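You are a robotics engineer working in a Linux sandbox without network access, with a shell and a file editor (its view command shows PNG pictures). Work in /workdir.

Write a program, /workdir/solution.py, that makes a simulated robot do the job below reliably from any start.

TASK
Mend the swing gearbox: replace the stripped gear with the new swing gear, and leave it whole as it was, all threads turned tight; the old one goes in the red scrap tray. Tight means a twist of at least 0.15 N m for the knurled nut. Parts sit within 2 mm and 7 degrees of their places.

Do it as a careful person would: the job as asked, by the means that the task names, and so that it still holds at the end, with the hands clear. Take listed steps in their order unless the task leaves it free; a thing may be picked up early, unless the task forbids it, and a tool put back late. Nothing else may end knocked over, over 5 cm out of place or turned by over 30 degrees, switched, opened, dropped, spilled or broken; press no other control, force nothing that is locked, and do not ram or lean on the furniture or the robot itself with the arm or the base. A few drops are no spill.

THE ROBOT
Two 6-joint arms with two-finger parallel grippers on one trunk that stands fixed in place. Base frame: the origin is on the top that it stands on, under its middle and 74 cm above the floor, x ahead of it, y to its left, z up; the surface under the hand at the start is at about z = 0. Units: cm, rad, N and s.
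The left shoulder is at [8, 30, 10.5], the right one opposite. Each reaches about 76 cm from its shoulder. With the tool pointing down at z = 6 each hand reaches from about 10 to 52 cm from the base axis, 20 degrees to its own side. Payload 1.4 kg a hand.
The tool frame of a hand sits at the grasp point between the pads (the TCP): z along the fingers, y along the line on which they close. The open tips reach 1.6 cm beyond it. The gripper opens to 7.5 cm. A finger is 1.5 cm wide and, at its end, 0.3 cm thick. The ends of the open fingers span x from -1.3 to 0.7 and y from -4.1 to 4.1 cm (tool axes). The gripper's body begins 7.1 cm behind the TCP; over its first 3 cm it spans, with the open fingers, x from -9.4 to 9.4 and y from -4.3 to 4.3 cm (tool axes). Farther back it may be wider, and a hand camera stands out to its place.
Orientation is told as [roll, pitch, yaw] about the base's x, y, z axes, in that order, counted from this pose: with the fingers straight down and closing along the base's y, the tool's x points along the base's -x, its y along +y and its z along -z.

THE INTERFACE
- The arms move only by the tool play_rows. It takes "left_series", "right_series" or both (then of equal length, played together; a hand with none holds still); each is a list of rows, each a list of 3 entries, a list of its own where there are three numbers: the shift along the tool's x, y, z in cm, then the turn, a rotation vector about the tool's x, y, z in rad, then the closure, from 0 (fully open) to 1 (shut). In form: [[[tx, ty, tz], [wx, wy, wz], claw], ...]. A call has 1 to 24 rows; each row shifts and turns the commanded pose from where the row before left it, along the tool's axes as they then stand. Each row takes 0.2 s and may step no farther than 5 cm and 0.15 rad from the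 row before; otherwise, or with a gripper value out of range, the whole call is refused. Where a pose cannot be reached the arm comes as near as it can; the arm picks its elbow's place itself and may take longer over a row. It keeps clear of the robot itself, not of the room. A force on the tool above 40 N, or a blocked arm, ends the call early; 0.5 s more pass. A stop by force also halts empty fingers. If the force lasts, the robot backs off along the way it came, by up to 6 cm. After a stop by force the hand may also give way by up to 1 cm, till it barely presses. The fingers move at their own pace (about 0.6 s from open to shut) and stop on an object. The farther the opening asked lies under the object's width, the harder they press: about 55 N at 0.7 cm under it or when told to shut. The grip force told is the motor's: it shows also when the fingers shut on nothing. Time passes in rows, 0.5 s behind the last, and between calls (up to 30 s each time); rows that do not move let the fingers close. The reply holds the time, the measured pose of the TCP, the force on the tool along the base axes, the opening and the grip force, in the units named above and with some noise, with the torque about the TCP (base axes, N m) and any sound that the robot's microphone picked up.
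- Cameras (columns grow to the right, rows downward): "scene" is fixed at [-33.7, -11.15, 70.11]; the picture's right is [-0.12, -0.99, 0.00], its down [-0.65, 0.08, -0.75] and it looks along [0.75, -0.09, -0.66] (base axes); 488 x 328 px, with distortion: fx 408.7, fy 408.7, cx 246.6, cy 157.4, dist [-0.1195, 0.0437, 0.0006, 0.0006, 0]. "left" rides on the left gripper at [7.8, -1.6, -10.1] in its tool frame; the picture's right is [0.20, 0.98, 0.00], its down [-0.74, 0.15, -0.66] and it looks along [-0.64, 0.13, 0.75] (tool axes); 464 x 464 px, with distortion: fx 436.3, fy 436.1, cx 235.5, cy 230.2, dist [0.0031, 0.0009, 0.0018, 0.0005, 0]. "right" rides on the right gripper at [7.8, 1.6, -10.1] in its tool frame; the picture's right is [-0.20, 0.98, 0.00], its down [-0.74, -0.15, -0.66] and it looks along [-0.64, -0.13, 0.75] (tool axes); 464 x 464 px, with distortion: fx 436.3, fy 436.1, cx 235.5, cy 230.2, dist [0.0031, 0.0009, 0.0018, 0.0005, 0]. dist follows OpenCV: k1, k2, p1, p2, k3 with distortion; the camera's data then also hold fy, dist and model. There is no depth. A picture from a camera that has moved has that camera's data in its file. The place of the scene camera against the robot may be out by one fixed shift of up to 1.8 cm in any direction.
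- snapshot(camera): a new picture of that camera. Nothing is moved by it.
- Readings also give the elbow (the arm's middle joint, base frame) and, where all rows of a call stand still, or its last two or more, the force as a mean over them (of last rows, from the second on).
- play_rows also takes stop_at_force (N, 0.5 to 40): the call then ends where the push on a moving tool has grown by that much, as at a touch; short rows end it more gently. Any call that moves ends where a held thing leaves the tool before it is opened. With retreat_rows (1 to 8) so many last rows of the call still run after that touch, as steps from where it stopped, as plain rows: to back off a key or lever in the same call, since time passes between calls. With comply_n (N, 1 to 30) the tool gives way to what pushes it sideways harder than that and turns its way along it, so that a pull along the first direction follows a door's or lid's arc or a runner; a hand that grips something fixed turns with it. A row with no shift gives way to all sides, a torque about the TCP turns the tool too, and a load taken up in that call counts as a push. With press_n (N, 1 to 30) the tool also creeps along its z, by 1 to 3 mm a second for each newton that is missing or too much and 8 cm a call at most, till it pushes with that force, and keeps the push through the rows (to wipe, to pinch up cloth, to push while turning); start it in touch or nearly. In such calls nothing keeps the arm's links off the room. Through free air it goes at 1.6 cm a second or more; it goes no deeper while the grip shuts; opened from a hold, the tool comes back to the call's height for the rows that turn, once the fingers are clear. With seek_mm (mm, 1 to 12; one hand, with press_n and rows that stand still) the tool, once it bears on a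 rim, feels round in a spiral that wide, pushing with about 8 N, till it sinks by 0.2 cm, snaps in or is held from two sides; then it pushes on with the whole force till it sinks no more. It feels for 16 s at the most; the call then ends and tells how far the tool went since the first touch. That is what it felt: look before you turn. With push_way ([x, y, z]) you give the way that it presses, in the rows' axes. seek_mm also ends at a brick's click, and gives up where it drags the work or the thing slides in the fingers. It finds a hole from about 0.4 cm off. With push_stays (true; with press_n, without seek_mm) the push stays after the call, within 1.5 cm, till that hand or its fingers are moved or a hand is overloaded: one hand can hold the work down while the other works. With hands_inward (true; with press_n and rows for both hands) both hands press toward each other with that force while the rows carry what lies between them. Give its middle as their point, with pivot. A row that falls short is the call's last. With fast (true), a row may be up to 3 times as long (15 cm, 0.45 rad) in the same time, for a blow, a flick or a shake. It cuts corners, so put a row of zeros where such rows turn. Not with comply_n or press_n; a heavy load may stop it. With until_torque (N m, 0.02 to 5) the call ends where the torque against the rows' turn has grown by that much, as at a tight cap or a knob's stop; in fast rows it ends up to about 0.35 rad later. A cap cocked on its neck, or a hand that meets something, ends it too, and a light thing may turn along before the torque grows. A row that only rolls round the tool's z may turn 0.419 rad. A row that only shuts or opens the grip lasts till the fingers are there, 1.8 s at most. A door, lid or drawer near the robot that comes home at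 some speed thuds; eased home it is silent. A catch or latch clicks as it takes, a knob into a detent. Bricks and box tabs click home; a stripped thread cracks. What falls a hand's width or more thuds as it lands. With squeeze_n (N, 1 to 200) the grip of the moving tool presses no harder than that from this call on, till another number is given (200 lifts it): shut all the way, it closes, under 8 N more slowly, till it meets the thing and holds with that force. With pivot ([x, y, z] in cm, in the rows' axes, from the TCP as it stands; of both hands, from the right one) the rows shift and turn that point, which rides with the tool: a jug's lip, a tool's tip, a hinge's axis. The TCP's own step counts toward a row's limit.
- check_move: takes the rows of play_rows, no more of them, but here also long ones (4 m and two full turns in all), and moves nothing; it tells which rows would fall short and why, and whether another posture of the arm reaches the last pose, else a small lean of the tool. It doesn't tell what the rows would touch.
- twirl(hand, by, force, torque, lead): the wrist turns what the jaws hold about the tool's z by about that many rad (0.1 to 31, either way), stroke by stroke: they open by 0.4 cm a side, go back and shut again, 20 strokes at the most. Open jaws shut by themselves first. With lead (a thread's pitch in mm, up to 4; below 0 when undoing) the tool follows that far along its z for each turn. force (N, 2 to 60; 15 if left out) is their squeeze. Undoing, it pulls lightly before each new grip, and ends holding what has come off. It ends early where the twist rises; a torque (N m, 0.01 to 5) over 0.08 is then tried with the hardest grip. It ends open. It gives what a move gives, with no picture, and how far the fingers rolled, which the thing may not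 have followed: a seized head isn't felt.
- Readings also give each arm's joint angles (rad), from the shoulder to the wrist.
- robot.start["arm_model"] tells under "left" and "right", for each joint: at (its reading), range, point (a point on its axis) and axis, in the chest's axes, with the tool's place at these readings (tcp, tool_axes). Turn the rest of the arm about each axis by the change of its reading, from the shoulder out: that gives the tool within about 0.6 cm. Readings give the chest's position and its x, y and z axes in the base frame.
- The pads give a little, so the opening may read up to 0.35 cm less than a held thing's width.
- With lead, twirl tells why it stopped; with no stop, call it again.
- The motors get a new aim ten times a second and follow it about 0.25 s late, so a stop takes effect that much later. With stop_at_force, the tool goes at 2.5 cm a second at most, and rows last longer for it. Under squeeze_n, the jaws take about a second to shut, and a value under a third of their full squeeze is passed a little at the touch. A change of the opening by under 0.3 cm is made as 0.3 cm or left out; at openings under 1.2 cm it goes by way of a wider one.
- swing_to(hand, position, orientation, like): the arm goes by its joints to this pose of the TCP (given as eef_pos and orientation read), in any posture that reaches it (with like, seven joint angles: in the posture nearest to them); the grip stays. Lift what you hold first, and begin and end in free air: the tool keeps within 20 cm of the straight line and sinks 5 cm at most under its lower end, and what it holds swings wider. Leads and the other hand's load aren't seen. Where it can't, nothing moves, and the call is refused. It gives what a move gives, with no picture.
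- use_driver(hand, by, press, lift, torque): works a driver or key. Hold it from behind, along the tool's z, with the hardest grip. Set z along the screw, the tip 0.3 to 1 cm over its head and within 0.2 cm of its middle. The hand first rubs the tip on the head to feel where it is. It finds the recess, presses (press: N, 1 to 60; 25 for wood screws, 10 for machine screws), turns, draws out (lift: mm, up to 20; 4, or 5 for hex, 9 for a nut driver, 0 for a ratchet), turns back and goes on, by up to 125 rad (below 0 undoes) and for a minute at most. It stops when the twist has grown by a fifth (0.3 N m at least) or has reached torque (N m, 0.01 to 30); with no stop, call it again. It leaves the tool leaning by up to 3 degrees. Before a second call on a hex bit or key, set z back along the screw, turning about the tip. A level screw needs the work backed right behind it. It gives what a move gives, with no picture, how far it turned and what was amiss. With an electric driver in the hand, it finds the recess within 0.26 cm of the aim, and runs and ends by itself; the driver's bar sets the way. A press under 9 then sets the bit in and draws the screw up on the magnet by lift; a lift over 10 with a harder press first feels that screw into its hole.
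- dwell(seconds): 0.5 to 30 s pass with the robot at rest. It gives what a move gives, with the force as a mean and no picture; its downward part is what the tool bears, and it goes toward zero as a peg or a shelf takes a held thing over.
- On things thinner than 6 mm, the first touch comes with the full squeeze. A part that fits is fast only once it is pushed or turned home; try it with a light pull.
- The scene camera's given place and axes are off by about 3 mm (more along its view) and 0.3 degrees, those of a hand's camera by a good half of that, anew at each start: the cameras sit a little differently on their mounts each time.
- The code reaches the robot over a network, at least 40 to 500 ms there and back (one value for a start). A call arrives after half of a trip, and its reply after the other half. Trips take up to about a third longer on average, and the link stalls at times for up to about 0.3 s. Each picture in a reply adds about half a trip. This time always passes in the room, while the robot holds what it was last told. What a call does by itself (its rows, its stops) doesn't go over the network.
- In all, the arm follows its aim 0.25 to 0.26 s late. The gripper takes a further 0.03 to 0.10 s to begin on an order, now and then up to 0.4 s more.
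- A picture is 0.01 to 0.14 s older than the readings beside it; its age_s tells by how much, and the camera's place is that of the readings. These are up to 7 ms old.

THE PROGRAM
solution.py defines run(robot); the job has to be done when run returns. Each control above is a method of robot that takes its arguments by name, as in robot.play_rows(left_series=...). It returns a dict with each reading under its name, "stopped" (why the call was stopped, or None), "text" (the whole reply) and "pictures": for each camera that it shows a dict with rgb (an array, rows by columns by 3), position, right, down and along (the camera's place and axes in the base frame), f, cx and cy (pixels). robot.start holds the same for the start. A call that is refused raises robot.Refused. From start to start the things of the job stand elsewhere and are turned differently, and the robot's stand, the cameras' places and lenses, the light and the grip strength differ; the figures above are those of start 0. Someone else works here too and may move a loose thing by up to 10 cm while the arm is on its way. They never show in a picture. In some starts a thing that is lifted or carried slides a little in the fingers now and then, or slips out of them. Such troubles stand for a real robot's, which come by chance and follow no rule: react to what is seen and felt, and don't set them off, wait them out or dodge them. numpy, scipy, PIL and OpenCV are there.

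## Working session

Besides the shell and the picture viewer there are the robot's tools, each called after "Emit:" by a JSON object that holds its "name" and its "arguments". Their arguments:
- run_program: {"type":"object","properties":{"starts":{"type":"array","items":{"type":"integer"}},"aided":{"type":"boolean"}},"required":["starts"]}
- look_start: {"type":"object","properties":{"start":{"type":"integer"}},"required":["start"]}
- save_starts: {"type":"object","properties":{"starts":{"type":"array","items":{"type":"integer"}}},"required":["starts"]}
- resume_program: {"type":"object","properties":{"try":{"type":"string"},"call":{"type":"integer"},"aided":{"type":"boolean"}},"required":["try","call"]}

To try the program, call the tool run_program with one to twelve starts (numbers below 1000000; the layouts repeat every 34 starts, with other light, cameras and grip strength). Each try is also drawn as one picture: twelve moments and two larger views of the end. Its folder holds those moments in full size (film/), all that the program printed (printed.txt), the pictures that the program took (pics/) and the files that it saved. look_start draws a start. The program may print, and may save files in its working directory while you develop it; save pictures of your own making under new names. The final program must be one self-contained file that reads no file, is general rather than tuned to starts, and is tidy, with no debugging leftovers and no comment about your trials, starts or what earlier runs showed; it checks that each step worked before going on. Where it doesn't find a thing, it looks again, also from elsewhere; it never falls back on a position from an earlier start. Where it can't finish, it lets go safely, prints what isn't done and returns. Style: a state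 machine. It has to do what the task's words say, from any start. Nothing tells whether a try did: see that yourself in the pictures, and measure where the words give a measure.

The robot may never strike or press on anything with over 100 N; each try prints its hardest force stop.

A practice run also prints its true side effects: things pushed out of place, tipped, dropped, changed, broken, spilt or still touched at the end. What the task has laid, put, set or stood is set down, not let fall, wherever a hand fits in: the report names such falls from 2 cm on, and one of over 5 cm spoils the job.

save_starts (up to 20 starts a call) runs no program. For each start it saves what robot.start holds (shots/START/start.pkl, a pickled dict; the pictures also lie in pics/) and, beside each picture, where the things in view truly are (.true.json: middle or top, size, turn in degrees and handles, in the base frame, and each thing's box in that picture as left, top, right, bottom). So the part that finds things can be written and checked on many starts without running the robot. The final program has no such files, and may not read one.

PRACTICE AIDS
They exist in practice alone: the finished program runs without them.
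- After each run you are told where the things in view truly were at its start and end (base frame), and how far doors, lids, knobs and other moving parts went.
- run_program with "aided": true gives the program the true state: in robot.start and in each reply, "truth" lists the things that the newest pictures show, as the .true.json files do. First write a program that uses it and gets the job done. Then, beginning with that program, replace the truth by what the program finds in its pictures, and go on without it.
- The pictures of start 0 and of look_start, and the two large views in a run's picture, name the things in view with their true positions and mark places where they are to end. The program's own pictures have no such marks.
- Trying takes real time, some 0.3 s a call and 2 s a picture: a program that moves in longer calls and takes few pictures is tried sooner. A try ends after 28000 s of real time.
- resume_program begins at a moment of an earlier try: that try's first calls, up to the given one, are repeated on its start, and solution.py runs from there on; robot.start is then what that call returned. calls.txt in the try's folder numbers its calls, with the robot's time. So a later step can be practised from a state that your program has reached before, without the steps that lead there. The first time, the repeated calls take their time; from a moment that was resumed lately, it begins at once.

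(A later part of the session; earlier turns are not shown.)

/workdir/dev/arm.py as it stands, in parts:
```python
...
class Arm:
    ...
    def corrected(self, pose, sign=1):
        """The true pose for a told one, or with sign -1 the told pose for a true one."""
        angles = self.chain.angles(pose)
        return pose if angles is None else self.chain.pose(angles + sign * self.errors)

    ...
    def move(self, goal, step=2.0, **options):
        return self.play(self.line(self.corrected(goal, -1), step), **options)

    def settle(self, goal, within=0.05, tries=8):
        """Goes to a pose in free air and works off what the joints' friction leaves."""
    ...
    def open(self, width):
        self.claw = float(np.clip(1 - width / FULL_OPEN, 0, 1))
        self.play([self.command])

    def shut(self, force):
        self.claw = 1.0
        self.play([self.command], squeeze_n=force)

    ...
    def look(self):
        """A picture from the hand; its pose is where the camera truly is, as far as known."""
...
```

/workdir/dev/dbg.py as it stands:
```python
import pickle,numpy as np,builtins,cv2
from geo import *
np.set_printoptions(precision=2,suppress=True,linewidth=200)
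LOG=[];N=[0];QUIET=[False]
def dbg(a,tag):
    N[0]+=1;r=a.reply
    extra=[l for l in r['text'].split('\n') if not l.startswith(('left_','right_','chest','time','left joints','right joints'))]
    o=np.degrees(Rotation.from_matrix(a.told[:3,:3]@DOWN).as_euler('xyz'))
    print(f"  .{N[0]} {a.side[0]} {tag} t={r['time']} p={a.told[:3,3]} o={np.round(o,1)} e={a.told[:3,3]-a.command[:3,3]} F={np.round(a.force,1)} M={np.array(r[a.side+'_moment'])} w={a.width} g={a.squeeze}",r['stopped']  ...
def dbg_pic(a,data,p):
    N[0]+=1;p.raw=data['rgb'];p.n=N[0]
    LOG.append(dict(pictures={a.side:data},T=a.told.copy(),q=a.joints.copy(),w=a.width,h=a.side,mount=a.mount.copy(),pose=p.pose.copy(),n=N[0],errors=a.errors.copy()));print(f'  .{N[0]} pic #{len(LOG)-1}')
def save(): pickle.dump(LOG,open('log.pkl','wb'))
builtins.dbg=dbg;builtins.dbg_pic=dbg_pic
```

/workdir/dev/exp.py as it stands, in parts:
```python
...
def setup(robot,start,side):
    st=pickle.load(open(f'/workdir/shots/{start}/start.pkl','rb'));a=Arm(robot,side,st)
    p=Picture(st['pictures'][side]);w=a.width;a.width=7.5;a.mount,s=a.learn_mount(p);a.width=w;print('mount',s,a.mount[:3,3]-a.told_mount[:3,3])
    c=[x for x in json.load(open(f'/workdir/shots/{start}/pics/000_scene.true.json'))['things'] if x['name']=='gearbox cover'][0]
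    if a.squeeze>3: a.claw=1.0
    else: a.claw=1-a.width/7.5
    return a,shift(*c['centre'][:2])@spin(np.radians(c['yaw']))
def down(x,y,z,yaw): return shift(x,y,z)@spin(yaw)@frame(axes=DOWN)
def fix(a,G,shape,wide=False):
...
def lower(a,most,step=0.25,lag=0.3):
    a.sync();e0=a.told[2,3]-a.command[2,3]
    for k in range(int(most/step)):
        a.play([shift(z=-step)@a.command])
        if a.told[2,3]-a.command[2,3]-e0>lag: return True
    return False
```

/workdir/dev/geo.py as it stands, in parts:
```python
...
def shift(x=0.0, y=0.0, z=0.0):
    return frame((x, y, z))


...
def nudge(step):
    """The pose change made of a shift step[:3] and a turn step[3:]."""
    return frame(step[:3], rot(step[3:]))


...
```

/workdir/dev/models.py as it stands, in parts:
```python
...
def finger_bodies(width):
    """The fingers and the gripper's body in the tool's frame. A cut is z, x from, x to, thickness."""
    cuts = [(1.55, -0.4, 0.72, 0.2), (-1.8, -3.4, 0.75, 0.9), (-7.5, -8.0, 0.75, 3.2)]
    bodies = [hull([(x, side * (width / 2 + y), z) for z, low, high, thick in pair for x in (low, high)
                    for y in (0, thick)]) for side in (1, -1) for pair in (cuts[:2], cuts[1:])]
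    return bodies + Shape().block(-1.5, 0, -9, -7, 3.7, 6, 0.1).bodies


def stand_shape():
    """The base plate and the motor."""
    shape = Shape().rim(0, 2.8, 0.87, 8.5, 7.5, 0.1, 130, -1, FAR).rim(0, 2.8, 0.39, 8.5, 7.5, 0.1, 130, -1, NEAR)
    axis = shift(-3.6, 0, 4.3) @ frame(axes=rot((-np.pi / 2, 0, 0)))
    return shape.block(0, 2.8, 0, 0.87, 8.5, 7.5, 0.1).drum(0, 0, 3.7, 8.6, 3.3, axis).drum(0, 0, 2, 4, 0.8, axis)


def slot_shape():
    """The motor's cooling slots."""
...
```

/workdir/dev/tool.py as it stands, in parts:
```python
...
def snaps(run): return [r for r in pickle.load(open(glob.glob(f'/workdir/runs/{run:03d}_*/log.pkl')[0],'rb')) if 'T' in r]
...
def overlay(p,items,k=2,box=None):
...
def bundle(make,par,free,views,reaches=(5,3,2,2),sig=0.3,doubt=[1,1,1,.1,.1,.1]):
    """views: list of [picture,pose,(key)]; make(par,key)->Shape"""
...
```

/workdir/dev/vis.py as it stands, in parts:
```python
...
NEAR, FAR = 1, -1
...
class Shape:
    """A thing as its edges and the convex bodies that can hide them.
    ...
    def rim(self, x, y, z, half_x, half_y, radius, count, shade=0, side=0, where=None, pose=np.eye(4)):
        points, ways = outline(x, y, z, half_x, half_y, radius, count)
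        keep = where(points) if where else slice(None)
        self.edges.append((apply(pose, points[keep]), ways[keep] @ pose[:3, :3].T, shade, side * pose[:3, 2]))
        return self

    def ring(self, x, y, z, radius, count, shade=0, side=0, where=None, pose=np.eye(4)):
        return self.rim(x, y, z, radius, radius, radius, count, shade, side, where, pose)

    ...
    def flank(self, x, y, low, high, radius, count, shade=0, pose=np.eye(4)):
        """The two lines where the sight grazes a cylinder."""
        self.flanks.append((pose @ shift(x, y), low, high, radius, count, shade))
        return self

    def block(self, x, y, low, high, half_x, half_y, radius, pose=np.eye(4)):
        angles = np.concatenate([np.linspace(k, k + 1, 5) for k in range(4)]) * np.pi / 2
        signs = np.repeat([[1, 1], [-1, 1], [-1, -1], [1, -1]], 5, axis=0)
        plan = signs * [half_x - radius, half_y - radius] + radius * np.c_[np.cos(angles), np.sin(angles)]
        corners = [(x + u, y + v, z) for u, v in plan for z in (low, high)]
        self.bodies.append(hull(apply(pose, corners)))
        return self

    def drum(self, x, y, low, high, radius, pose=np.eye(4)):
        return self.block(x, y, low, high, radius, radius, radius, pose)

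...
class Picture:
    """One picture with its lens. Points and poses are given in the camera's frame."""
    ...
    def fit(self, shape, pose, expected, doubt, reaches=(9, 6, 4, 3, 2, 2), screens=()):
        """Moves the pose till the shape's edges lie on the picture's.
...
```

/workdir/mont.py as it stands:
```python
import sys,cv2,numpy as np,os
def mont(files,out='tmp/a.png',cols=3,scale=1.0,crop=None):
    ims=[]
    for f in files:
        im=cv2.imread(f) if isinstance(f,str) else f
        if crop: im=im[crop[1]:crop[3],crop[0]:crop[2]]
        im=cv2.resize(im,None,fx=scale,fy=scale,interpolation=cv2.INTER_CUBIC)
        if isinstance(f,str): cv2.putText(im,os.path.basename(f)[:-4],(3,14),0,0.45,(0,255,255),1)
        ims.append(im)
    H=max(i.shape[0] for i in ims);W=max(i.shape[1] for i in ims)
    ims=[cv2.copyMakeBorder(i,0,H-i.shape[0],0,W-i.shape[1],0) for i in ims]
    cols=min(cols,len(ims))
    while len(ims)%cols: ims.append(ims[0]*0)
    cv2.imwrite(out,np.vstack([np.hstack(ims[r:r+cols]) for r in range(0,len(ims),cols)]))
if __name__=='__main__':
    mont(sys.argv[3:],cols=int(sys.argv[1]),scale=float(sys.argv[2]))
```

```bash
cd /workdir && head -42 runs/011_start0/printed.txt | cut -c1-165; python3 mont.py 5 0.7 $(ls runs/011_start0/pics/*_right.png | tail -20)
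```

```text
mount 0.8599279634697096 [ 0.01 -0.08  0.22]
  .1 pic #0
fix 0.92 [-0.03 -0.43 -0.08] [-1.69  0.27  0.51] tool in G [ 1.86  0.07 11.93]
  .2 r play 1  t=497.5 p=[ 30.25 -17.94  11.92] o=[ -1.7   0.2 -56.9] e=[0.12 0.13 0.09] F=[ 0.5 -0.1  0. ] M=[ 0.01 -0.02  0.06] w=1.99 g=0.0 
  .3 r play 2  t=498.6 p=[ 29.78 -17.47  10.04] o=[ -1.7   0.2 -56.4] e=[0.13 0.11 0.13] F=[ 0.6 -0.9  1.9] M=[-0.02  0.05  0.09] w=1.99 g=0.0 
  .4 r play 1  t=499.6 p=[ 29.59 -17.53   9.83] o=[ -1.9   0.3 -56.4] e=[-0.08  0.11 -0.08] F=[1.4 0.5 0.9] M=[ 0.    0.03 -0.03] w=1.99 g=0.0 
  .5 r play 1  t=500.5 p=[ 29.64 -17.65   9.86] o=[ -1.5   0.3 -56.6] e=[-0.08  0.03 -0.11] F=[-1.2  0.2 -1.3] M=[ 0.04 -0.04  0.02] w=1.99 g=0.0 
  .6 pic #1
fix 0.88 [ 0.17  0.11 -0.03] [ 0.12  0.03 -0.37] tool in G [ 1.08 -0.13  9.98]
  .7 r play 2  t=502.0 p=[ 29.63 -17.64   8.05] o=[ -1.4   0.3 -56.6] e=[-0.14  0.06  0.12] F=[0.4 0.8 1.8] M=[-0.04 -0.02  0.  ] w=1.99 g=0.0 
  .8 r play 1  t=502.9 p=[ 29.66 -17.71   7.87] o=[ -1.9   0.5 -56.9] e=[-0.22  0.05  0.04] F=[-0.4  0.1  0.5] M=[-0.03 -0.06  0.02] w=1.99 g=0.1 
  .9 r play 1  t=503.8 p=[ 29.76 -17.68   7.87] o=[ -1.9   0.4 -56.9] e=[-0.2   0.07 -0.01] F=[-1.2 -0.3 -0.1] M=[0.   0.05 0.03] w=1.99 g=0.0 
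  .10 pic #2
fix 0.82 [-0.09  0.    0.01] [-0.16 -0.02  0.14] tool in G [ 1.27 -0.02  7.98]
  .11 r play 1  t=505.1 p=[ 29.7  -17.6    7.88] o=[ -1.9   0.4 -56.8] e=[-0.04  0.01 -0.06] F=[-0.5 -0.4  0.1] M=[-0.01  0.    0.02] w=1.99 g=0.0 
  .12 r play 1  t=506.0 p=[ 29.68 -17.61   7.9 ] o=[ -2.    0.4 -56.8] e=[-0.09  0.   -0.09] F=[-0.5 -0.5 -0.8] M=[-0.03  0.02  0.02] w=1.99 g=0.0 
  .13 r play 1  t=506.9 p=[ 29.72 -17.59   7.89] o=[ -1.9   0.3 -56.8] e=[-0.09  0.02 -0.13] F=[ 0.5 -1.1 -0.5] M=[0.01 0.02 0.02] w=1.99 g=0.1 
  .14 r play 1 {'squeeze_n': 40} t=509.0 p=[ 29.66 -17.58   7.99] o=[ -1.8   0.3 -56.7] e=[-0.15  0.03 -0.03] F=[-0.2 -0.4  0.1] M=[-0.01  0.03  0.  ] w=0.32 g=33.3 
  .15 pic #3
  .16 r play 2  t=510.4 p=[ 29.7  -17.61   8.76] o=[ -2.    0.4 -56.8] e=[-0.11  0.   -0.26] F=[ 0.3  0.2 -0.6] M=[ 0.03 -0.05 -0.02] w=0.32 g=33.3 
  .17 pic #4
  .18 r play 7  t=512.9 p=[ 29.78 -17.57  12.29] o=[ -2.1   0.4 -56.8] e=[-0.03  0.04 -0.23] F=[-2.4  0.5 -2.9] M=[ 0.01 -0.02  0.04] w=0.32 g=33.6 
  .19 pic #5
  .20 r play 7  t=515.4 p=[ 32.88 -30.82  12.41] o=[ -0.1   0.1 -34.3] e=[-0.12  0.18 -0.09] F=[-4.   0.3 -2.4] M=[ 0.02  0.03 -0.04] w=0.32 g=33.3 
  .21 pic #6
  .22 r play 5  t=517.4 p=[ 33.08 -30.94   3.61] o=[  0.   -0.1 -34.4] e=[0.08 0.06 0.11] F=[ 1.4 -0.1  2.1] M=[ 0.04  0.05 -0.01] w=0.32 g=33.0 
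  .23 r play 1  t=518.3 p=[ 33.08 -30.91   3.59] o=[  0.   -0.1 -34.4] e=[0.08 0.09 0.34] F=[ 1.4 -1.4  3.2] M=[0.1  0.1  0.01] w=0.32 g=33.5 
  .24 r play 1  t=519.2 p=[ 33.09 -30.87   3.55] o=[  0.1  -0.1 -34.3] e=[0.09 0.13 0.55] F=[ 1.  -0.5  5.4] M=[ 0.19  0.14 -0.01] w=0.32 g=33.6 
  .25 r play 1  t=520.8 p=[ 32.96 -30.87   3.56] o=[ -0.1   0.1 -34.3] e=[-0.04  0.13  0.56] F=[-1.3  0.2 -0.2] M=[-0.03  0.02 -0.01] w=2.5 g=0.0 
  .26 pic #7
  .27 r play 2  t=522.2 p=[ 32.86 -30.87   5.26] o=[ -0.1   0.3 -34.4] e=[-0.14  0.13 -0.24] F=[ 0.6 -0.2 -0.9] M=[ 0.02 -0.04 -0.03] w=2.5 g=0.0 
  .28 pic #8
  .29 r play 3  t=523.9 p=[ 32.97 -30.93   9.18] o=[ -0.2   0.4 -34.4] e=[-0.03  0.07 -0.32] F=[-0.3  0.  -1.5] M=[-0.02 -0.04 -0.01] w=2.5 g=0.1 
  .30 pic #9
  .31 r play 2  t=525.4 p=[ 32.95 -30.85  12.2 ] o=[ -0.2   0.5 -34.3] e=[-0.05  0.15 -0.3 ] F=[-0.1  0.2 -2.3] M=[-0.02 -0.09 -0.02] w=2.5 g=0.0 
  .32 r play 1  t=526.7 p=[ 32.98 -30.82  12.19] o=[ -0.2   0.4 -34.3] e=[-0.02  0.18 -0.31] F=[ 0.3 -0.2 -0.2] M=[ 0.   -0.03 -0.01] w=7.5 g=0.1 
  .33 pic #10
  .34 r play 8  t=529.4 p=[ 29.42 -16.49  11.85] o=[ -1.8   0.5 -56.7] e=[ 0.23  0.07 -0.04] F=[ 3.5 -0.2  0.7] M=[-0.07  0.04  0.05] w=7.5 g=0.2 
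  .35 pic #11
  .36 r play 2  t=530.8 p=[ 30.82 -18.94  11.73] o=[ -1.8   0.5 -56.7] e=[-0.02  0.12 -0.15] F=[-0.1 -0.3 -0.2] M=[ 0.    0.   -0.04] w=7.5 g=0.1 
  .37 pic #12
  .38 r play 1  t=532.0 p=[ 30.91 -19.02  13.72] o=[ -1.7   0.5 -56.7] e=[ 0.02  0.02 -0.16] F=[-2.2 -0.7 -1.7] M=[ 0.04  0.   -0.02] w=7.5 g=0.0 
```

View /workdir/tmp/a.png

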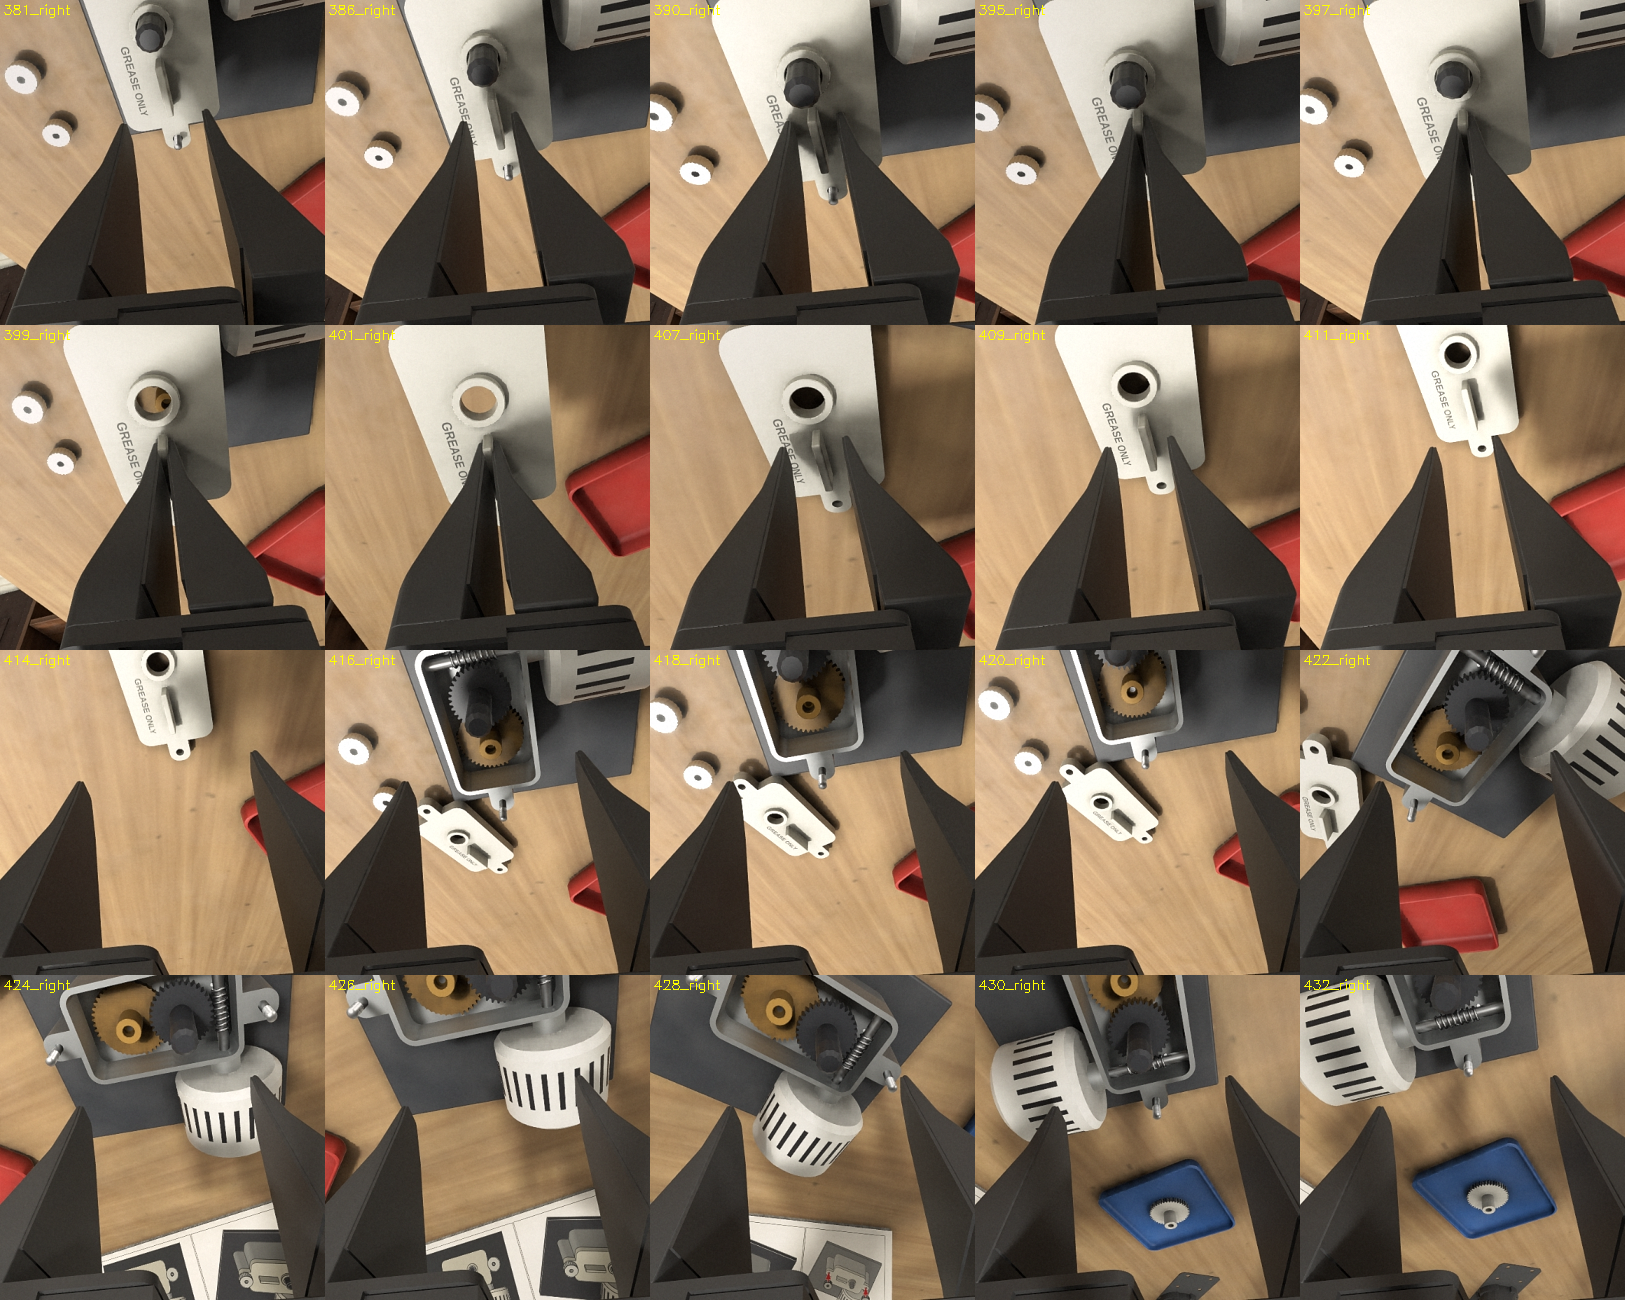

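```bash
cd /workdir && python3 - <<'EOF'
import cv2,numpy as np
def crop(n,b,k=3.2):
    im=cv2.imread(f'runs/011_start0/pics/{n}_right.png')[b[1]:b[3],b[0]:b[2]]
    im=(255*(im/255.)**0.6).astype(np.uint8)
    return cv2.resize(im,(840,600),interpolation=cv2.INTER_CUBIC)
A=np.vstack([np.hstack([crop(424,(60,0,410,250)),crop(428,(70,0,420,250))]),np.hstack([crop(416,(50,0,400,250)),crop(422,(70,0,420,250))])])
cv2.imwrite('tmp/a.png',A)
EOF
```

```text
(no output)
```

View /workdir/tmp/a.png

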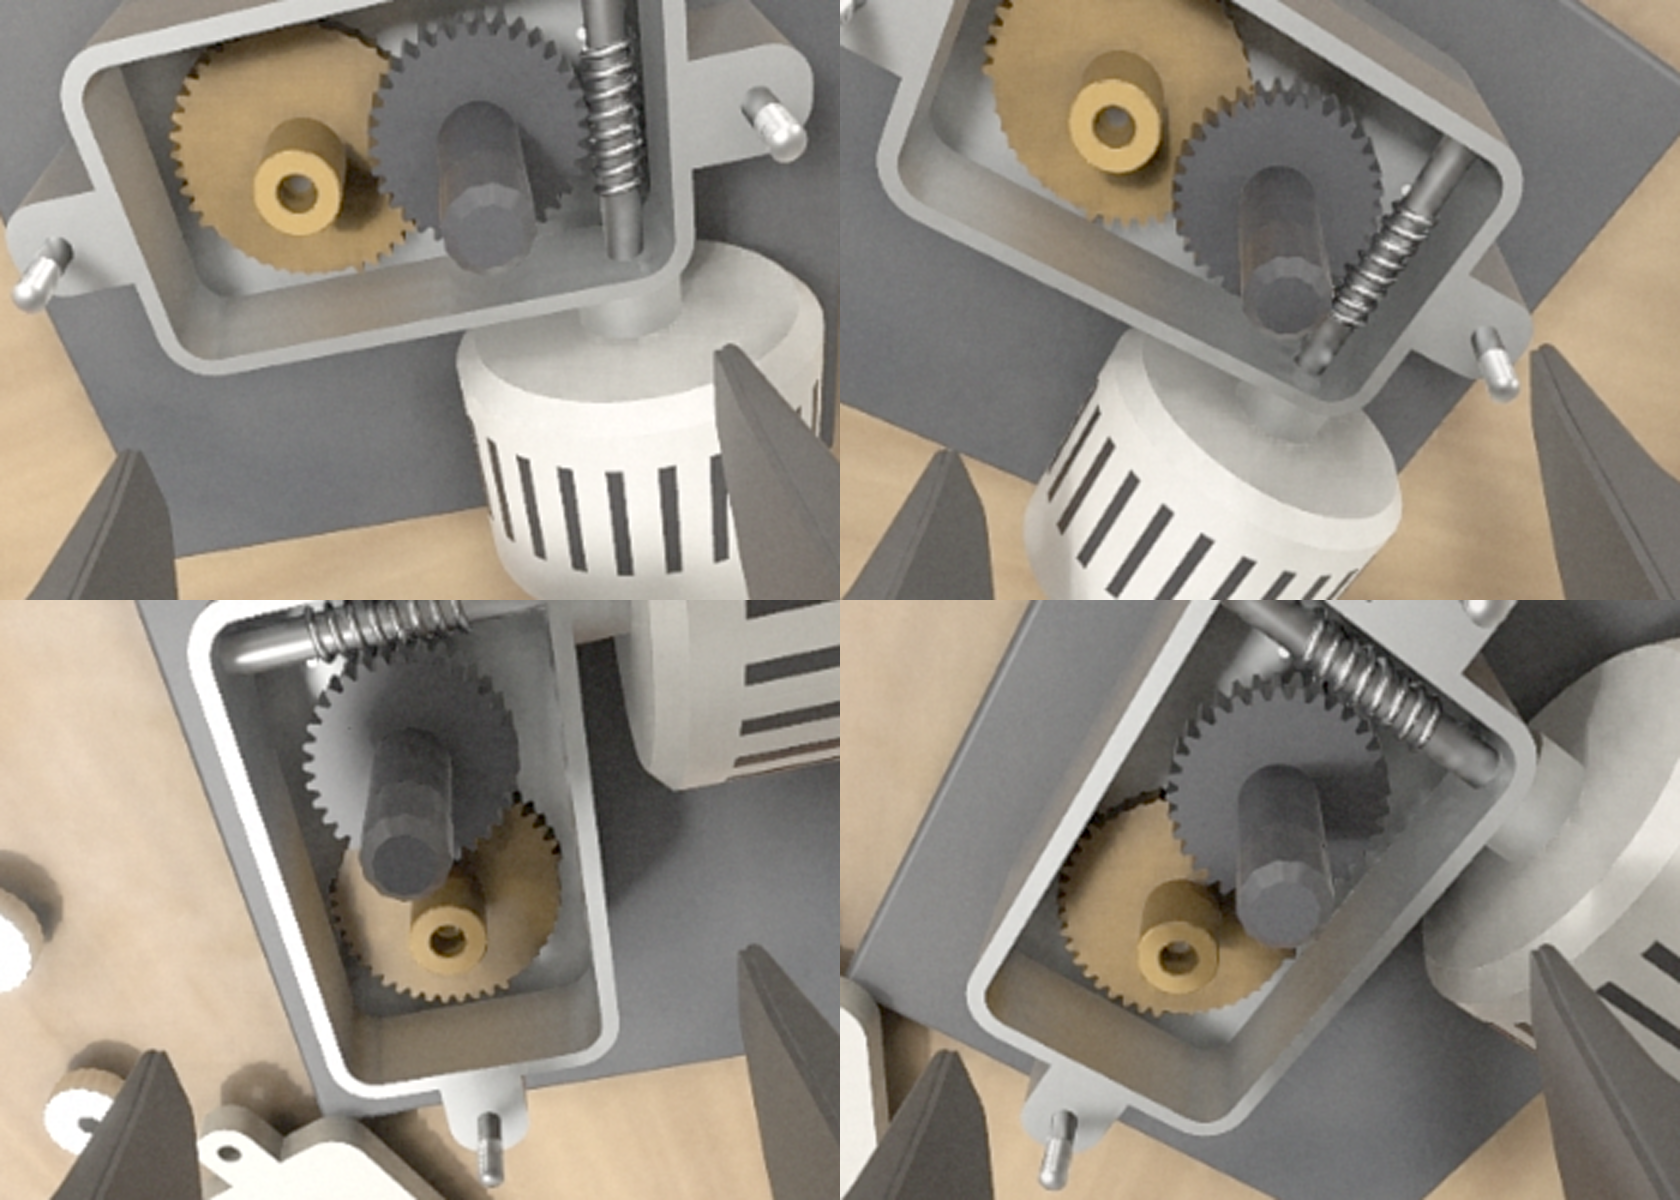

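```bash
cd /workdir
cat > solution.py <<'EOF'
import sys;sys.path.insert(0,'/workdir/dev')
from exp import *
def run(robot):
  try:
    a,G=setup(robot,0,'right')
    op=Shape().rim(0,0,5.4,4.6,2.8,0.9,100,1,FAR,lambda p:abs(p[:,1])>0.9).rim(0,0,5.4,4.3,2.5,0.6,100,-1).drum(-1.4,0,3,8.2,0.64)
    sh=Shape(stand_shape(),op,Shape().block(0,0,0,5.3,4.6,2.8,0.9).block(0,0,0,5.3,6.4,.8,.8))
    a.move(G@down(-1.4,0,12,1.57));G=fix(a,G,sh,True);a.open(2.6)
    a.settle(G@down(-1.4,0,10.5,1.57),0.1,2);G=fix(a,G,sh)
    a.settle(G@down(-1.4,0,8.2,1.57),0.07,3);G=fix(a,G,sh);a.settle(G@down(-1.4,0,8.2,1.57),0.07,3)
    a.shut(40);a.look()
    for k in range(3):
        a.move(shift(z=1)@a.corrected(a.command),0.3);a.look()
    a.move(shift(z=3)@a.corrected(a.command),1);a.look()
    P=down(42,-22,13,0.3);a.move(P);a.look();a.move(shift(z=-7)@P);lower(a,2);a.look()
    a.open(2.8);a.look();a.move(shift(z=-5)@P);a.look();a.move(shift(z=-2)@P);a.look();a.open(6);a.move(down(42,-22,11,-1.2));a.look();a.move(down(44,-22,8,1.5));a.look()
    a.move(down(42,-22,12,0.6))
    for x,y,z,yaw in [(0,0,11,0.8),(0,-1,11,1.57),(-1,0,11,2.3),(0,0,11,0),(1.5,0,9,0.8)]:
        a.move(G@down(x,y,z,yaw));a.look()
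    op=Shape().rim(0,0,5.4,4.6,2.8,0.9,100,1,FAR,lambda p:abs(p[:,1])>0.9).rim(0,0,5.4,4.3,2.5,0.6,100,-1)
    sh=Shape(stand_shape(),op,Shape().block(0,0,0,5.3,4.6,2.8,0.9).block(0,0,0,5.3,6.4,.8,.8))
    a.open(2.3);a.settle(G@down(1.5,0,8,1.57),0.1,2);G=fix(a,G,sh,True)
    a.settle(G@down(1.5,0,7.3,1.57),0.07,3);G=fix(a,G,sh);a.settle(G@down(1.5,0,5.5,1.57),0.07,3);a.look()
    a.shut(30);a.look()
    for k in range(3):
        a.move(shift(z=1)@a.corrected(a.command),0.3);a.look()
    a.move(shift(z=3)@a.corrected(a.command),1);a.look()
  finally: save()
EOF
```

```text
(no output)
```

Emit:
{"name": "resume_program", "arguments": {"try": "runs/011_start0", "call": 382}}

```text
start 0: the program ran to its end; ended at 630 s after 77 calls; force stops 0; side effects: gb worn is still touched; picture: runs/012_start0/film.png
truly, at the start (base frame, cm): swing gear case middle [31.4, -14.9, 3.8], turned -57.0 degrees; new swing gear middle [17.6, 5.2, 1.5], turned -41.0 degrees; worm wheel middle [28.3, -15.3, 5.6], turned -57.0 degrees; gearbox cover middle [29.1, -16.5, 6.5], turned -57.0 degrees; knurled nut middle [26.0, -11.8, 7.0], turned -57.0 degrees; knurled nut middle [32.1, -21.2, 7.0], turned -57.0 degrees; scrap top [52.8, -29.3, 0.4], turned -10.0 degrees; red scrap tray middle [52.8, -29.3, 1.2], turned -10.0 degrees; gearbox leaflet middle [54.9, 7.1, 13.3], turned -39.0 degrees; blue spares tray middle [17.6, 5.2, 0.6], turned -41.0 degrees
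truly, at the end (base frame, cm): swing gear case middle [31.4, -15.0, 3.8], turned -57.0 degrees; new swing gear middle [17.6, 5.2, 1.5], turned -41.0 degrees; worm wheel middle [42.0, -21.6, 2.6], turned -73.0 degrees; gearbox cover middle [32.3, -30.2, 1.6], turned -33.0 degrees; knurled nut middle [21.1, -23.8, 0.7], turned -26.0 degrees; knurled nut middle [24.2, -28.0, 0.7], turned 38.0 degrees; stripped gear middle [29.7, -17.8, 9.8], turned -57.0 degrees; scrap top [52.8, -29.3, 0.4], turned -10.0 degrees; red scrap tray middle [52.8, -29.3, 1.2], turned -10.0 degrees; gearbox leaflet middle [54.9, 7.1, 13.3], turned -39.0 degrees; blue spares tray middle [17.6, 5.2, 0.6], turned -41.0 degrees
 0.02  0.05] F=[-0.8 -0.5 -0.4] M=[ 0.03 -0.05  0.02] w=2.49 g=0.0 
  .55 r play 6  t=610.9 p=[ 29.98 -18.05   8.2 ] o=[ 0.   1.3 33.2] e=[-0.04  0.    0.14] F=[1.9 1.3 0.7] M=[ 0.    0.02 -0.07] w=2.19 g=0.0 
  .56 r play 1  t=611.8 p=[ 30.05 -18.02   8.13] o=[ 0.   1.2 33.2] e=[-0.    0.03  0.18] F=[ 0.6 -0.3  0.9] M=[-0.03 -0.01  0.  ] w=2.19 g=0.1 
  .57 pic #20
fix 0.83 [-0.16  0.   -0.03] [0.07 0.28 0.14] tool in G [1.61 0.04 8.11]
  .58 r play 1  t=613.4 p=[ 29.8  -17.98   7.5 ] o=[ 0.   1.4 33.4] e=[-0.13 -0.02  0.18] F=[ 0.2 -0.2  0.4] M=[-0.03  0.01  0.  ] w=2.19 g=0.1 
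  .59 r play 1  t=614.3 p=[ 29.82 -17.91   7.38] o=[ 0.6  1.3 33.4] e=[-0.22  0.04  0.2 ] F=[-1.   0.  -0.8] M=[-0.01  0.01 -0.02] w=2.19 g=0.1 
  .60 r play 1  t=615.2 p=[ 29.83 -17.94   7.22] o=[ 0.3  1.7 33.4] e=[-0.31  0.04  0.03] F=[-0.1  0.2  0. ] M=[0.   0.   0.02] w=2.19 g=0.0 
  .61 r play 1  t=616.1 p=[ 29.89 -17.93   7.21] o=[ 0.2  1.5 33.4] e=[-0.33  0.07 -0.07] F=[-0.3 -1.   0.3] M=[-0.01 -0.02  0.04] w=2.19 g=0.1 
  .62 pic #21
fix 0.84 [0.04 0.   0.  ] [ 0.05  0.03 -0.11] tool in G [ 1.4  -0.01  7.19]
  .63 r play 2  t=617.6 p=[ 29.76 -17.94   5.68] o=[ 0.4  1.4 33.4] e=[-0.15  0.08  0.16] F=[0.6 0.1 0.9] M=[-0.04  0.    0.03] w=2.19 g=0.1 
  .64 r play 1  t=618.5 p=[ 29.9  -17.92   5.52] o=[ 0.4  1.2 33.4] e=[-0.14  0.17  0.13] F=[0.3 0.5 0.6] M=[ 0.01 -0.02  0.03] w=2.19 g=0.0 
  .65 r play 1  t=619.5 p=[ 29.98 -18.03   5.48] o=[ 0.1  1.4 33.4] e=[-0.06  0.13  0.08] F=[-0.5 -0.4  0. ] M=[0.03 0.03 0.  ] w=2.19 g=0.0 
  .66 r play 1  t=620.4 p=[ 29.89 -18.07   5.43] o=[ 0.1  1.5 33.4] e=[-0.1   0.09  0.  ] F=[ 0.6  0.5 -0.2] M=[ 0.05 -0.03  0.02] w=2.19 g=0.1 
  .67 pic #22
  .68 r play 1 {'squeeze_n': 30} t=622.0 p=[ 29.93 -18.06   5.42] o=[-0.   1.3 33.3] e=[-0.06  0.1  -0.01] F=[0.9 0.3 1.3] M=[0.   0.04 0.  ] w=1.3 g=25.5 
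  .69 pic #23
  .70 r play 4  t=623.9 p=[ 29.89 -18.06   6.14] o=[ 0.1  1.6 33.3] e=[-0.1   0.1  -0.29] F=[-0.4  0.4 -1.2] M=[ 0.05 -0.02 -0.02] w=1.3 g=27.0 
  .71 pic #24
  .72 r play 4  t=625.8 p=[ 29.78 -18.14   7.15] o=[ 0.1  1.7 33.3] e=[-0.21  0.02 -0.28] F=[-2.2 -0.2 -1.7] M=[ 0.01 -0.01  0.03] w=1.3 g=27.1 
  .73 pic #25
  .74 r play 4  t=627.6 p=[ 29.76 -18.16   8.11] o=[ 0.1  1.7 33.3] e=[-0.23 -0.   -0.32] F=[-0.4 -0.4 -1. ] M=[ 0.01 -0.01  0.01] w=1.3 g=27.0 
  .75 pic #26
  .76 r play 3  t=629.3 p=[ 29.8  -18.16  11.17] o=[ 0.1  1.7 33.3] e=[-0.19 -0.   -0.26] F=[ 0.1  0.2 -1.8] M=[ 0.03 -0.03  0.06] w=1.3 g=27.2 
  .77 pic #27
```

```bash
cd /workdir && head -48 runs/012_start0/printed.txt | grep -v pic | cut -c1-165; python3 mont.py 7 0.55 $(ls runs/012_start0/pics/*_right.png | tail -28)
```

```text
mount 0.8599279634697096 [ 0.01 -0.08  0.22]
  .1 r play 12  t=548.0 p=[ 28.3  -15.3   11.94] o=[ 0.4  0.1 33.1] e=[-0.04  0.03 -0.06] F=[0.9 0.6 0.4] M=[-0.01  0.07  0.  ] w=7.5 g=0.0 
fix 0.91 [ 0.43 -0.32  0.02] [-1.32 -0.07  0.13] tool in G [-1.86  0.03 11.93]
  .3 r play 1  t=550.7 p=[ 28.3  -15.3   11.94] o=[ 0.4  0.1 33.3] e=[-0.04  0.03 -0.06] F=[-0.3  0.1  0.2] M=[-0.01  0.01 -0.02] w=2.59 g=0.0 
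  .4 r play 2  t=551.9 p=[ 28.43 -15.64  10.62] o=[ 0.3  1.2 33. ] e=[-0.07  0.08  0.11] F=[-1.7  0.2  0.3] M=[-0.01 -0.02 -0.08] w=2.59 g=0.0 
  .5 r play 1  t=552.9 p=[ 28.51 -15.7   10.54] o=[-0.   1.3 33. ] e=[-0.04  0.09  0.11] F=[0.7 0.4 0.4] M=[ 0.02 -0.02  0.  ] w=2.59 g=0.0 
fix 0.91 [-0.06 -0.02  0.  ] [-0.19  0.02  0.09] tool in G [-1.36  0.01 10.52]
  .7 r play 2  t=554.4 p=[ 28.38 -15.65   8.29] o=[ 0.3  1.3 33.1] e=[-0.05  0.05  0.07] F=[0.4 0.7 1.7] M=[-0.04 -0.03  0.  ] w=2.59 g=0.0 
  .8 r play 1  t=555.3 p=[ 28.4  -15.72   8.25] o=[-0.1  1.4 33.1] e=[-0.07  0.02  0.09] F=[ 0.2 -0.2  0.5] M=[0.   0.   0.03] w=2.59 g=0.1 
fix 0.94 [-0.05  0.05  0.04] [ 0.03 -0.11  0.08] tool in G [-1.34 -0.08  8.19]
  .10 r play 1  t=556.6 p=[ 28.33 -15.64   8.24] o=[-0.   1.5 33.1] e=[-0.1  -0.02 -0.01] F=[-0.8 -1.  -0.2] M=[-0.01 -0.02  0.02] w=2.59 g=0.1 
  .11 r play 1  t=557.5 p=[ 28.33 -15.64   8.24] o=[-0.   1.5 33.1] e=[-0.18 -0.03 -0.02] F=[-0.6 -0.5 -0.1] M=[0.   0.02 0.02] w=2.59 g=0.0 
  .12 r play 1  t=558.5 p=[ 28.41 -15.61   8.23] o=[ 0.   1.4 33.4] e=[-0.16  0.   -0.03] F=[ 0.  -0.9  0. ] M=[-0.01  0.   -0.03] w=2.59 g=0.1 
  .13 r play 1 {'squeeze_n': 40} t=559.8 p=[ 28.43 -15.59   8.23] o=[ 0.   1.5 33.4] e=[-0.1   0.05  0.01] F=[-0.8 -0.8  0.2] M=[ 0.01  0.03 -0.03] w=1.2 g=36.2 
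  .15 r play 4  t=561.6 p=[ 28.48 -15.64   9.03] o=[ 0.   1.7 33.4] e=[-0.05 -0.   -0.19] F=[-0.3 -0.4 -1.3] M=[ 0.02 -0.05 -0.01] w=1.2 g=36.1 
  .17 r play 4  t=563.5 p=[ 28.53 -15.64  10.  ] o=[ 0.   1.8 33.4] e=[ 0.   -0.   -0.22] F=[ 0.4 -1.2 -2.2] M=[ 0.02 -0.03 -0.02] w=1.2 g=36.3 
  .19 r play 4  t=565.4 p=[ 28.52 -15.6   10.95] o=[ 0.   1.8 33.5] e=[-0.01  0.04 -0.27] F=[0.  0.2 0.1] M=[ 0.02 -0.01  0.  ] w=1.2 g=36.0 
  .21 r play 3  t=567.0 p=[ 28.54 -15.54  14.09] o=[ 0.   1.5 33.5] e=[ 0.01  0.1  -0.13] F=[-0.4  0.5 -1.5] M=[ 0.   -0.01  0.03] w=1.2 g=35.9 
  .23 r play 8  t=569.7 p=[ 41.89 -21.9   12.98] o=[ 0.1  0.  17.2] e=[-0.11  0.1  -0.02] F=[-2.9 -0.1 -0.8] M=[-0.02  0.01 -0.01] w=1.2 g=35.6 
  .25 r play 4  t=571.6 p=[ 41.96 -21.87   6.02] o=[ 0.   0.  17.2] e=[-0.04  0.13  0.02] F=[-2.  -0.2 -0.1] M=[0.   0.01 0.01] w=1.2 g=35.9 
  .26 r play 1  t=572.5 p=[ 41.94 -21.9    5.82] o=[ 0.   0.  17.1] e=[-0.06  0.1   0.07] F=[-0.4  0.5  0. ] M=[ 0.01 -0.03  0.  ] w=1.2 g=35.7 
  .27 r play 1  t=573.4 p=[ 41.88 -21.75   5.62] o=[ 0.   0.  17.3] e=[-0.12  0.25  0.12] F=[3.7 1.1 0.6] M=[-0.01  0.05 -0.01] w=1.2 g=36.0 
  .28 r play 1  t=574.3 p=[ 41.88 -21.86   5.39] o=[ 0.   0.1 17.2] e=[-0.12  0.14  0.14] F=[-1.6 -0.7 -0.7] M=[ 0.02 -0.02 -0.02] w=1.2 g=36.1 
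  .29 r play 1  t=575.2 p=[ 42.02 -21.88   5.2 ] o=[-0.  -0.2 17.1] e=[0.02 0.12 0.2 ] F=[-0.4 -0.5  1.5] M=[-0.05  0.06 -0.05] w=1.2 g=36.1 
  .30 r play 1  t=576.2 p=[ 41.99 -21.85   5.15] o=[ 0.  -0.2 17.2] e=[-0.01  0.15  0.4 ] F=[0.9 0.5 3.2] M=[-0.03  0.02  0.01] w=1.2 g=36.2 
  .32 r play 1  t=577.6 p=[ 41.97 -21.87   5.13] o=[ 0.1 -0.2 17.1] e=[-0.03  0.13  0.38] F=[0.6 0.7 1.4] M=[-0.03  0.01  0.  ] w=2.81 g=0.0 
  .34 r play 2  t=579.1 p=[ 41.76 -21.97   7.65] o=[ 0.2  0.7 17.1] e=[-0.24  0.03 -0.35] F=[3.5 1.  0.5] M=[-0.01  0.02 -0.05] w=2.81 g=0.1 
  .36 r play 2  t=580.5 p=[ 41.77 -21.99  10.64] o=[ 0.3  0.6 17.2] e=[-0.23  0.01 -0.36] F=[-2.4 -0.4 -1.4] M=[-0.02 -0.02 -0.03] w=2.81 g=0.0 
  .38 r play 1  t=582.0 p=[ 41.78 -21.95  10.69] o=[ 0.2  0.5 17.3] e=[-0.22  0.05 -0.31] F=[1.7 0.5 0.1] M=[ 0.   -0.01  0.02] w=6.0 g=0.1 
  .39 r play 12  t=585.1 p=[ 41.96 -21.87  10.79] o=[ -0.3   0.4 -68.6] e=[-0.04  0.13 -0.21] F=[4.3 0.6 1.3] M=[0.   0.   0.02] w=6.0 g=0.2 
  .41 r play 21  t=590.4 p=[ 43.91 -21.88   7.81] o=[ 0.6 -0.2 85.9] e=[-0.09  0.12 -0.19] F=[ 3.  -0.1  1.5] M=[-0.02  0.01 -0.06] w=6.0 g=0.1 
  .43 r play 7  t=592.9 p=[ 41.83 -21.89  11.95] o=[ 0.4  0.  34.8] e=[-0.17  0.11 -0.05] F=[-0.3  0.2  0.1] M=[ 0.   -0.08  0.07] w=6.0 g=0.2 
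  .44 r play 7  t=595.0 p=[ 29.14 -16.77  11.18] o=[ -1.    1.5 -10.5] e=[-0.12 -0.02  0.12] F=[3.7 0.6 0.3] M=[-0.01  0.   -0.02] w=6.0 g=0.0 
```

View /workdir/tmp/a.png

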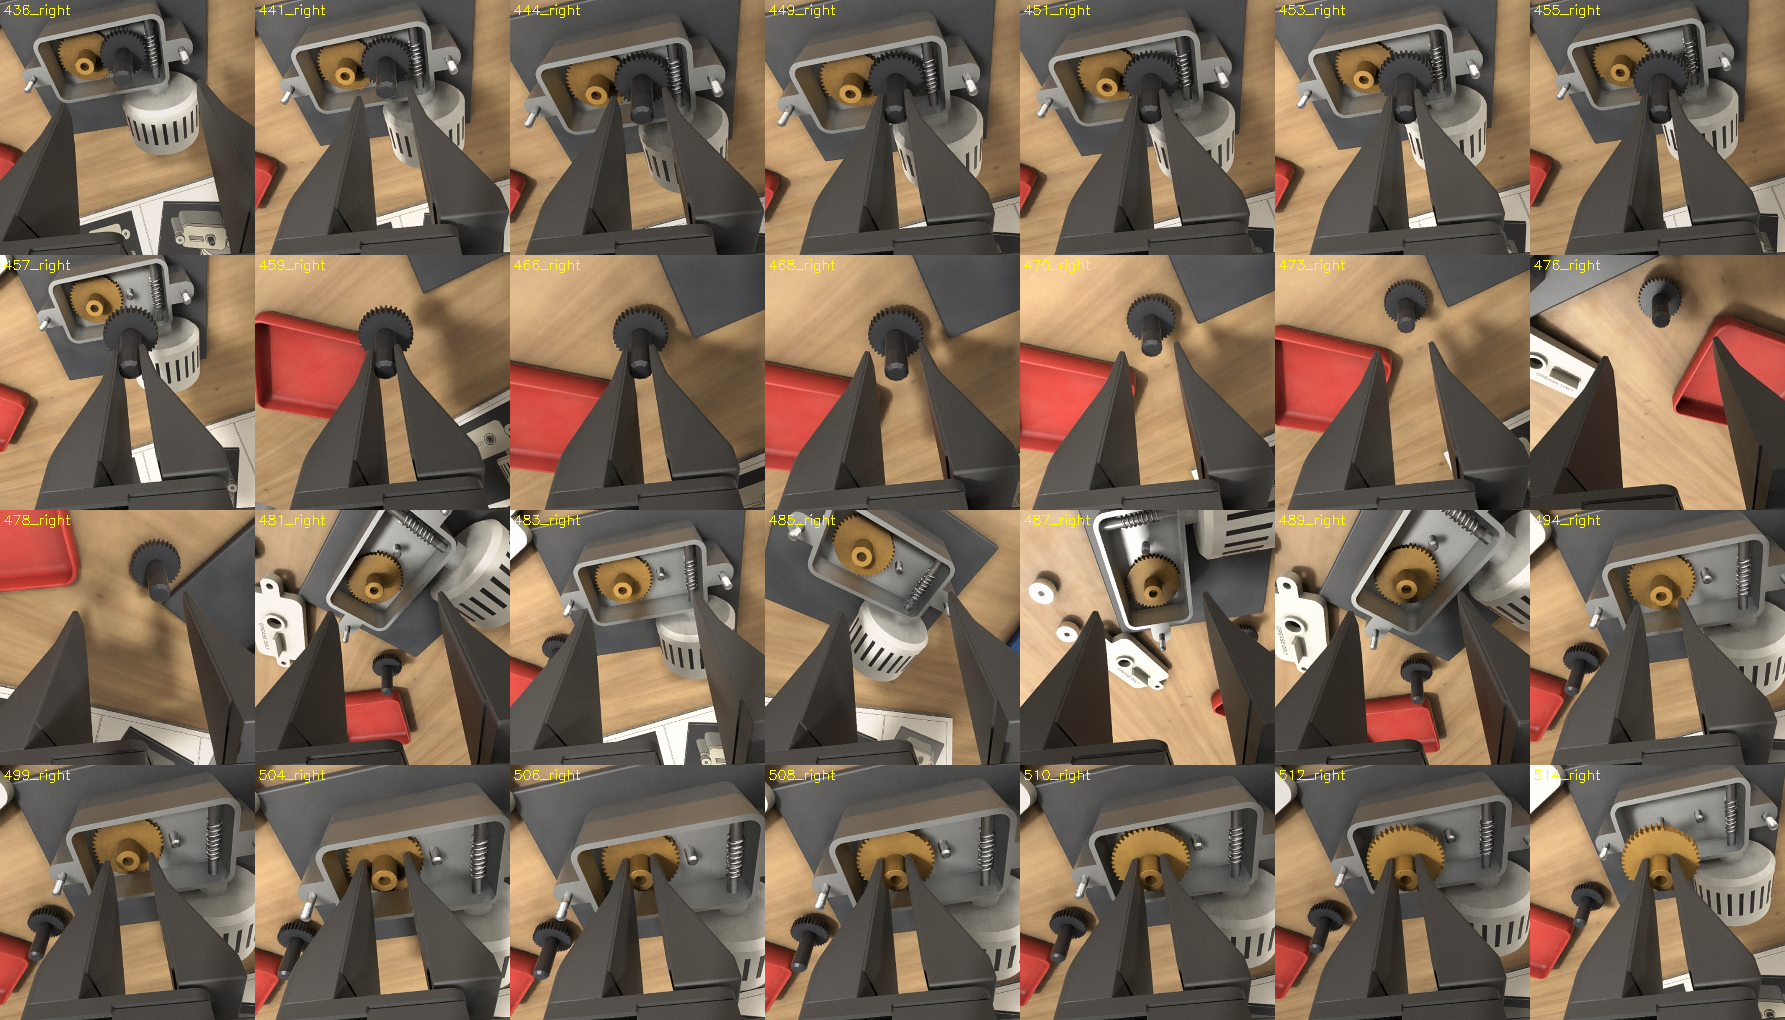

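```bash
cd /workdir
cat > dev/t7.py <<'EOF'
from tool import *
import models as M
def ld(r):
    p=Picture(r['pictures'][r['h']]);p.raw=r['pictures'][r['h']]['rgb'];p.pose=r['pose'];p.screens=[b@r['mount'] for b in M.finger_bodies(r['w'])];return p
S11=snaps(11);S12=snaps(12)
G=S12[1]['pose']@S12[1]['fit']
def make(P,key):
    s=Shape()
    z=P['z']
    s.rim(0,0,z,P['ox'],P['oy'],P['orr'],110,0,0,lambda p:abs(p[:,1])>1.0).rim(0,0,z,P['ix'],P['iy'],P['ir'],110,-1)
    s.rim(0,0,z,P['ex'],P['er'],P['er'],90,0,0,lambda p:abs(p[:,0])>4.8)
    for x in(-1,1):
        s.flank(x*P['sx'],0,5.5,6.9,P['sr'],6).drum(x*5.6,0,5.4,7.2,0.22)
        s.block(x*4.45,0,0,5.4,0.15,2.3,0.01).block(0,x*2.65,0,5.4,4.0,0.15,0.01).block(x*5.5,0,0,5.4,.9,.8,.7)
    if 'g' in key:
        s.ring(P['gx'],0,P['gz'],P['gr'],24).ring(P['gx'],0,P['gz'],P['br'],14,-1).flank(P['gx'],0,3.8,5.1,P['gr'],5).drum(1.5,0,3,5.2,.65)
    if 'w' in key:
        s.ring(P['wx'],0,P['wz'],P['wr'],20,-1,FAR).flank(P['wx'],0,4.8,8,P['wr'],10).drum(-1.4,0,3,8.2,.64).drum(-1.4,0,3.8,4.6,1.7)
    else:
        s.flank(P['px'],0,3.1,3.9,P['pr'],5)
    return Shape(s,M.stand_shape(),M.slot_shape())
par=dict(z=5.4,ox=4.6,oy=2.8,orr=.9,ix=4.3,iy=2.5,ir=.6,ex=6.4,er=.8,sx=5.6,sr=.22,gx=1.5,gz=5.2,gr=.65,br=.28,wx=-1.4,wz=8.1,wr=.64,px=-1.4,pr=.25)
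views=[]
for r,key in [(S11[k],'gw') for k in(11,12,13,14,15,16,17,18)]+[(S12[k],'gw') for k in(0,1,2)]+[(S12[k],'g') for k in range(15,23)]:
    p=ld(r);E=inv(p.pose)@G;rng=np.random.default_rng(0);sh=Shape(make(par,key));best=[]
    for k in range(8):
        best.append(p.fit(sh,E@nudge(rng.normal(size=6)*[.3,.3,.3,.01,.01,.01]*(k>0)),E,[.4,.4,.4,.02,.02,.02],(12,8,5,3)))
    T,s=max(best,key=lambda b:b[1]);views.append([p,T,key,E])
par=bundle(make,par,[k for k in par if k not in('z',)],views,(3,3,2,2),doubt=[.5,.5,.5,.03,.03,.03])
pickle.dump((par,[(v[1],v[2]) for v in views]),open('/workdir/tmp/open.pkl','wb'))
ims=[overlay(v[0],[(make(par,v[2]),v[1])],2,(40,0,440,290)) for v in [views[k] for k in(0,4,8,11,12,16)]]
cv2.imwrite('/workdir/tmp/a.png',np.vstack([np.hstack(ims[i:i+2]) for i in(0,2,4)]))
EOF
cd dev && time python3 t7.py
```

```text
ox=4.616, oy=2.813, orr=0.916, ix=4.302, iy=2.499, ir=0.603, ex=6.449, er=0.810, sx=5.589, sr=0.224, gx=1.571, gz=5.155, gr=0.692, br=0.280(+-0.30), wx=-1.401, wz=7.935(+-0.07), wr=0.662, px=-1.403, pr=0.232
share [0.885 0.887 0.907 0.883 0.917 0.914 0.895 0.917 0.91  0.901 0.927 0.876 0.932 0.918 0.853 0.867 0.858 0.846 0.852]
real	0m10.039s
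user	0m10.062s
sys	0m0.112s
```

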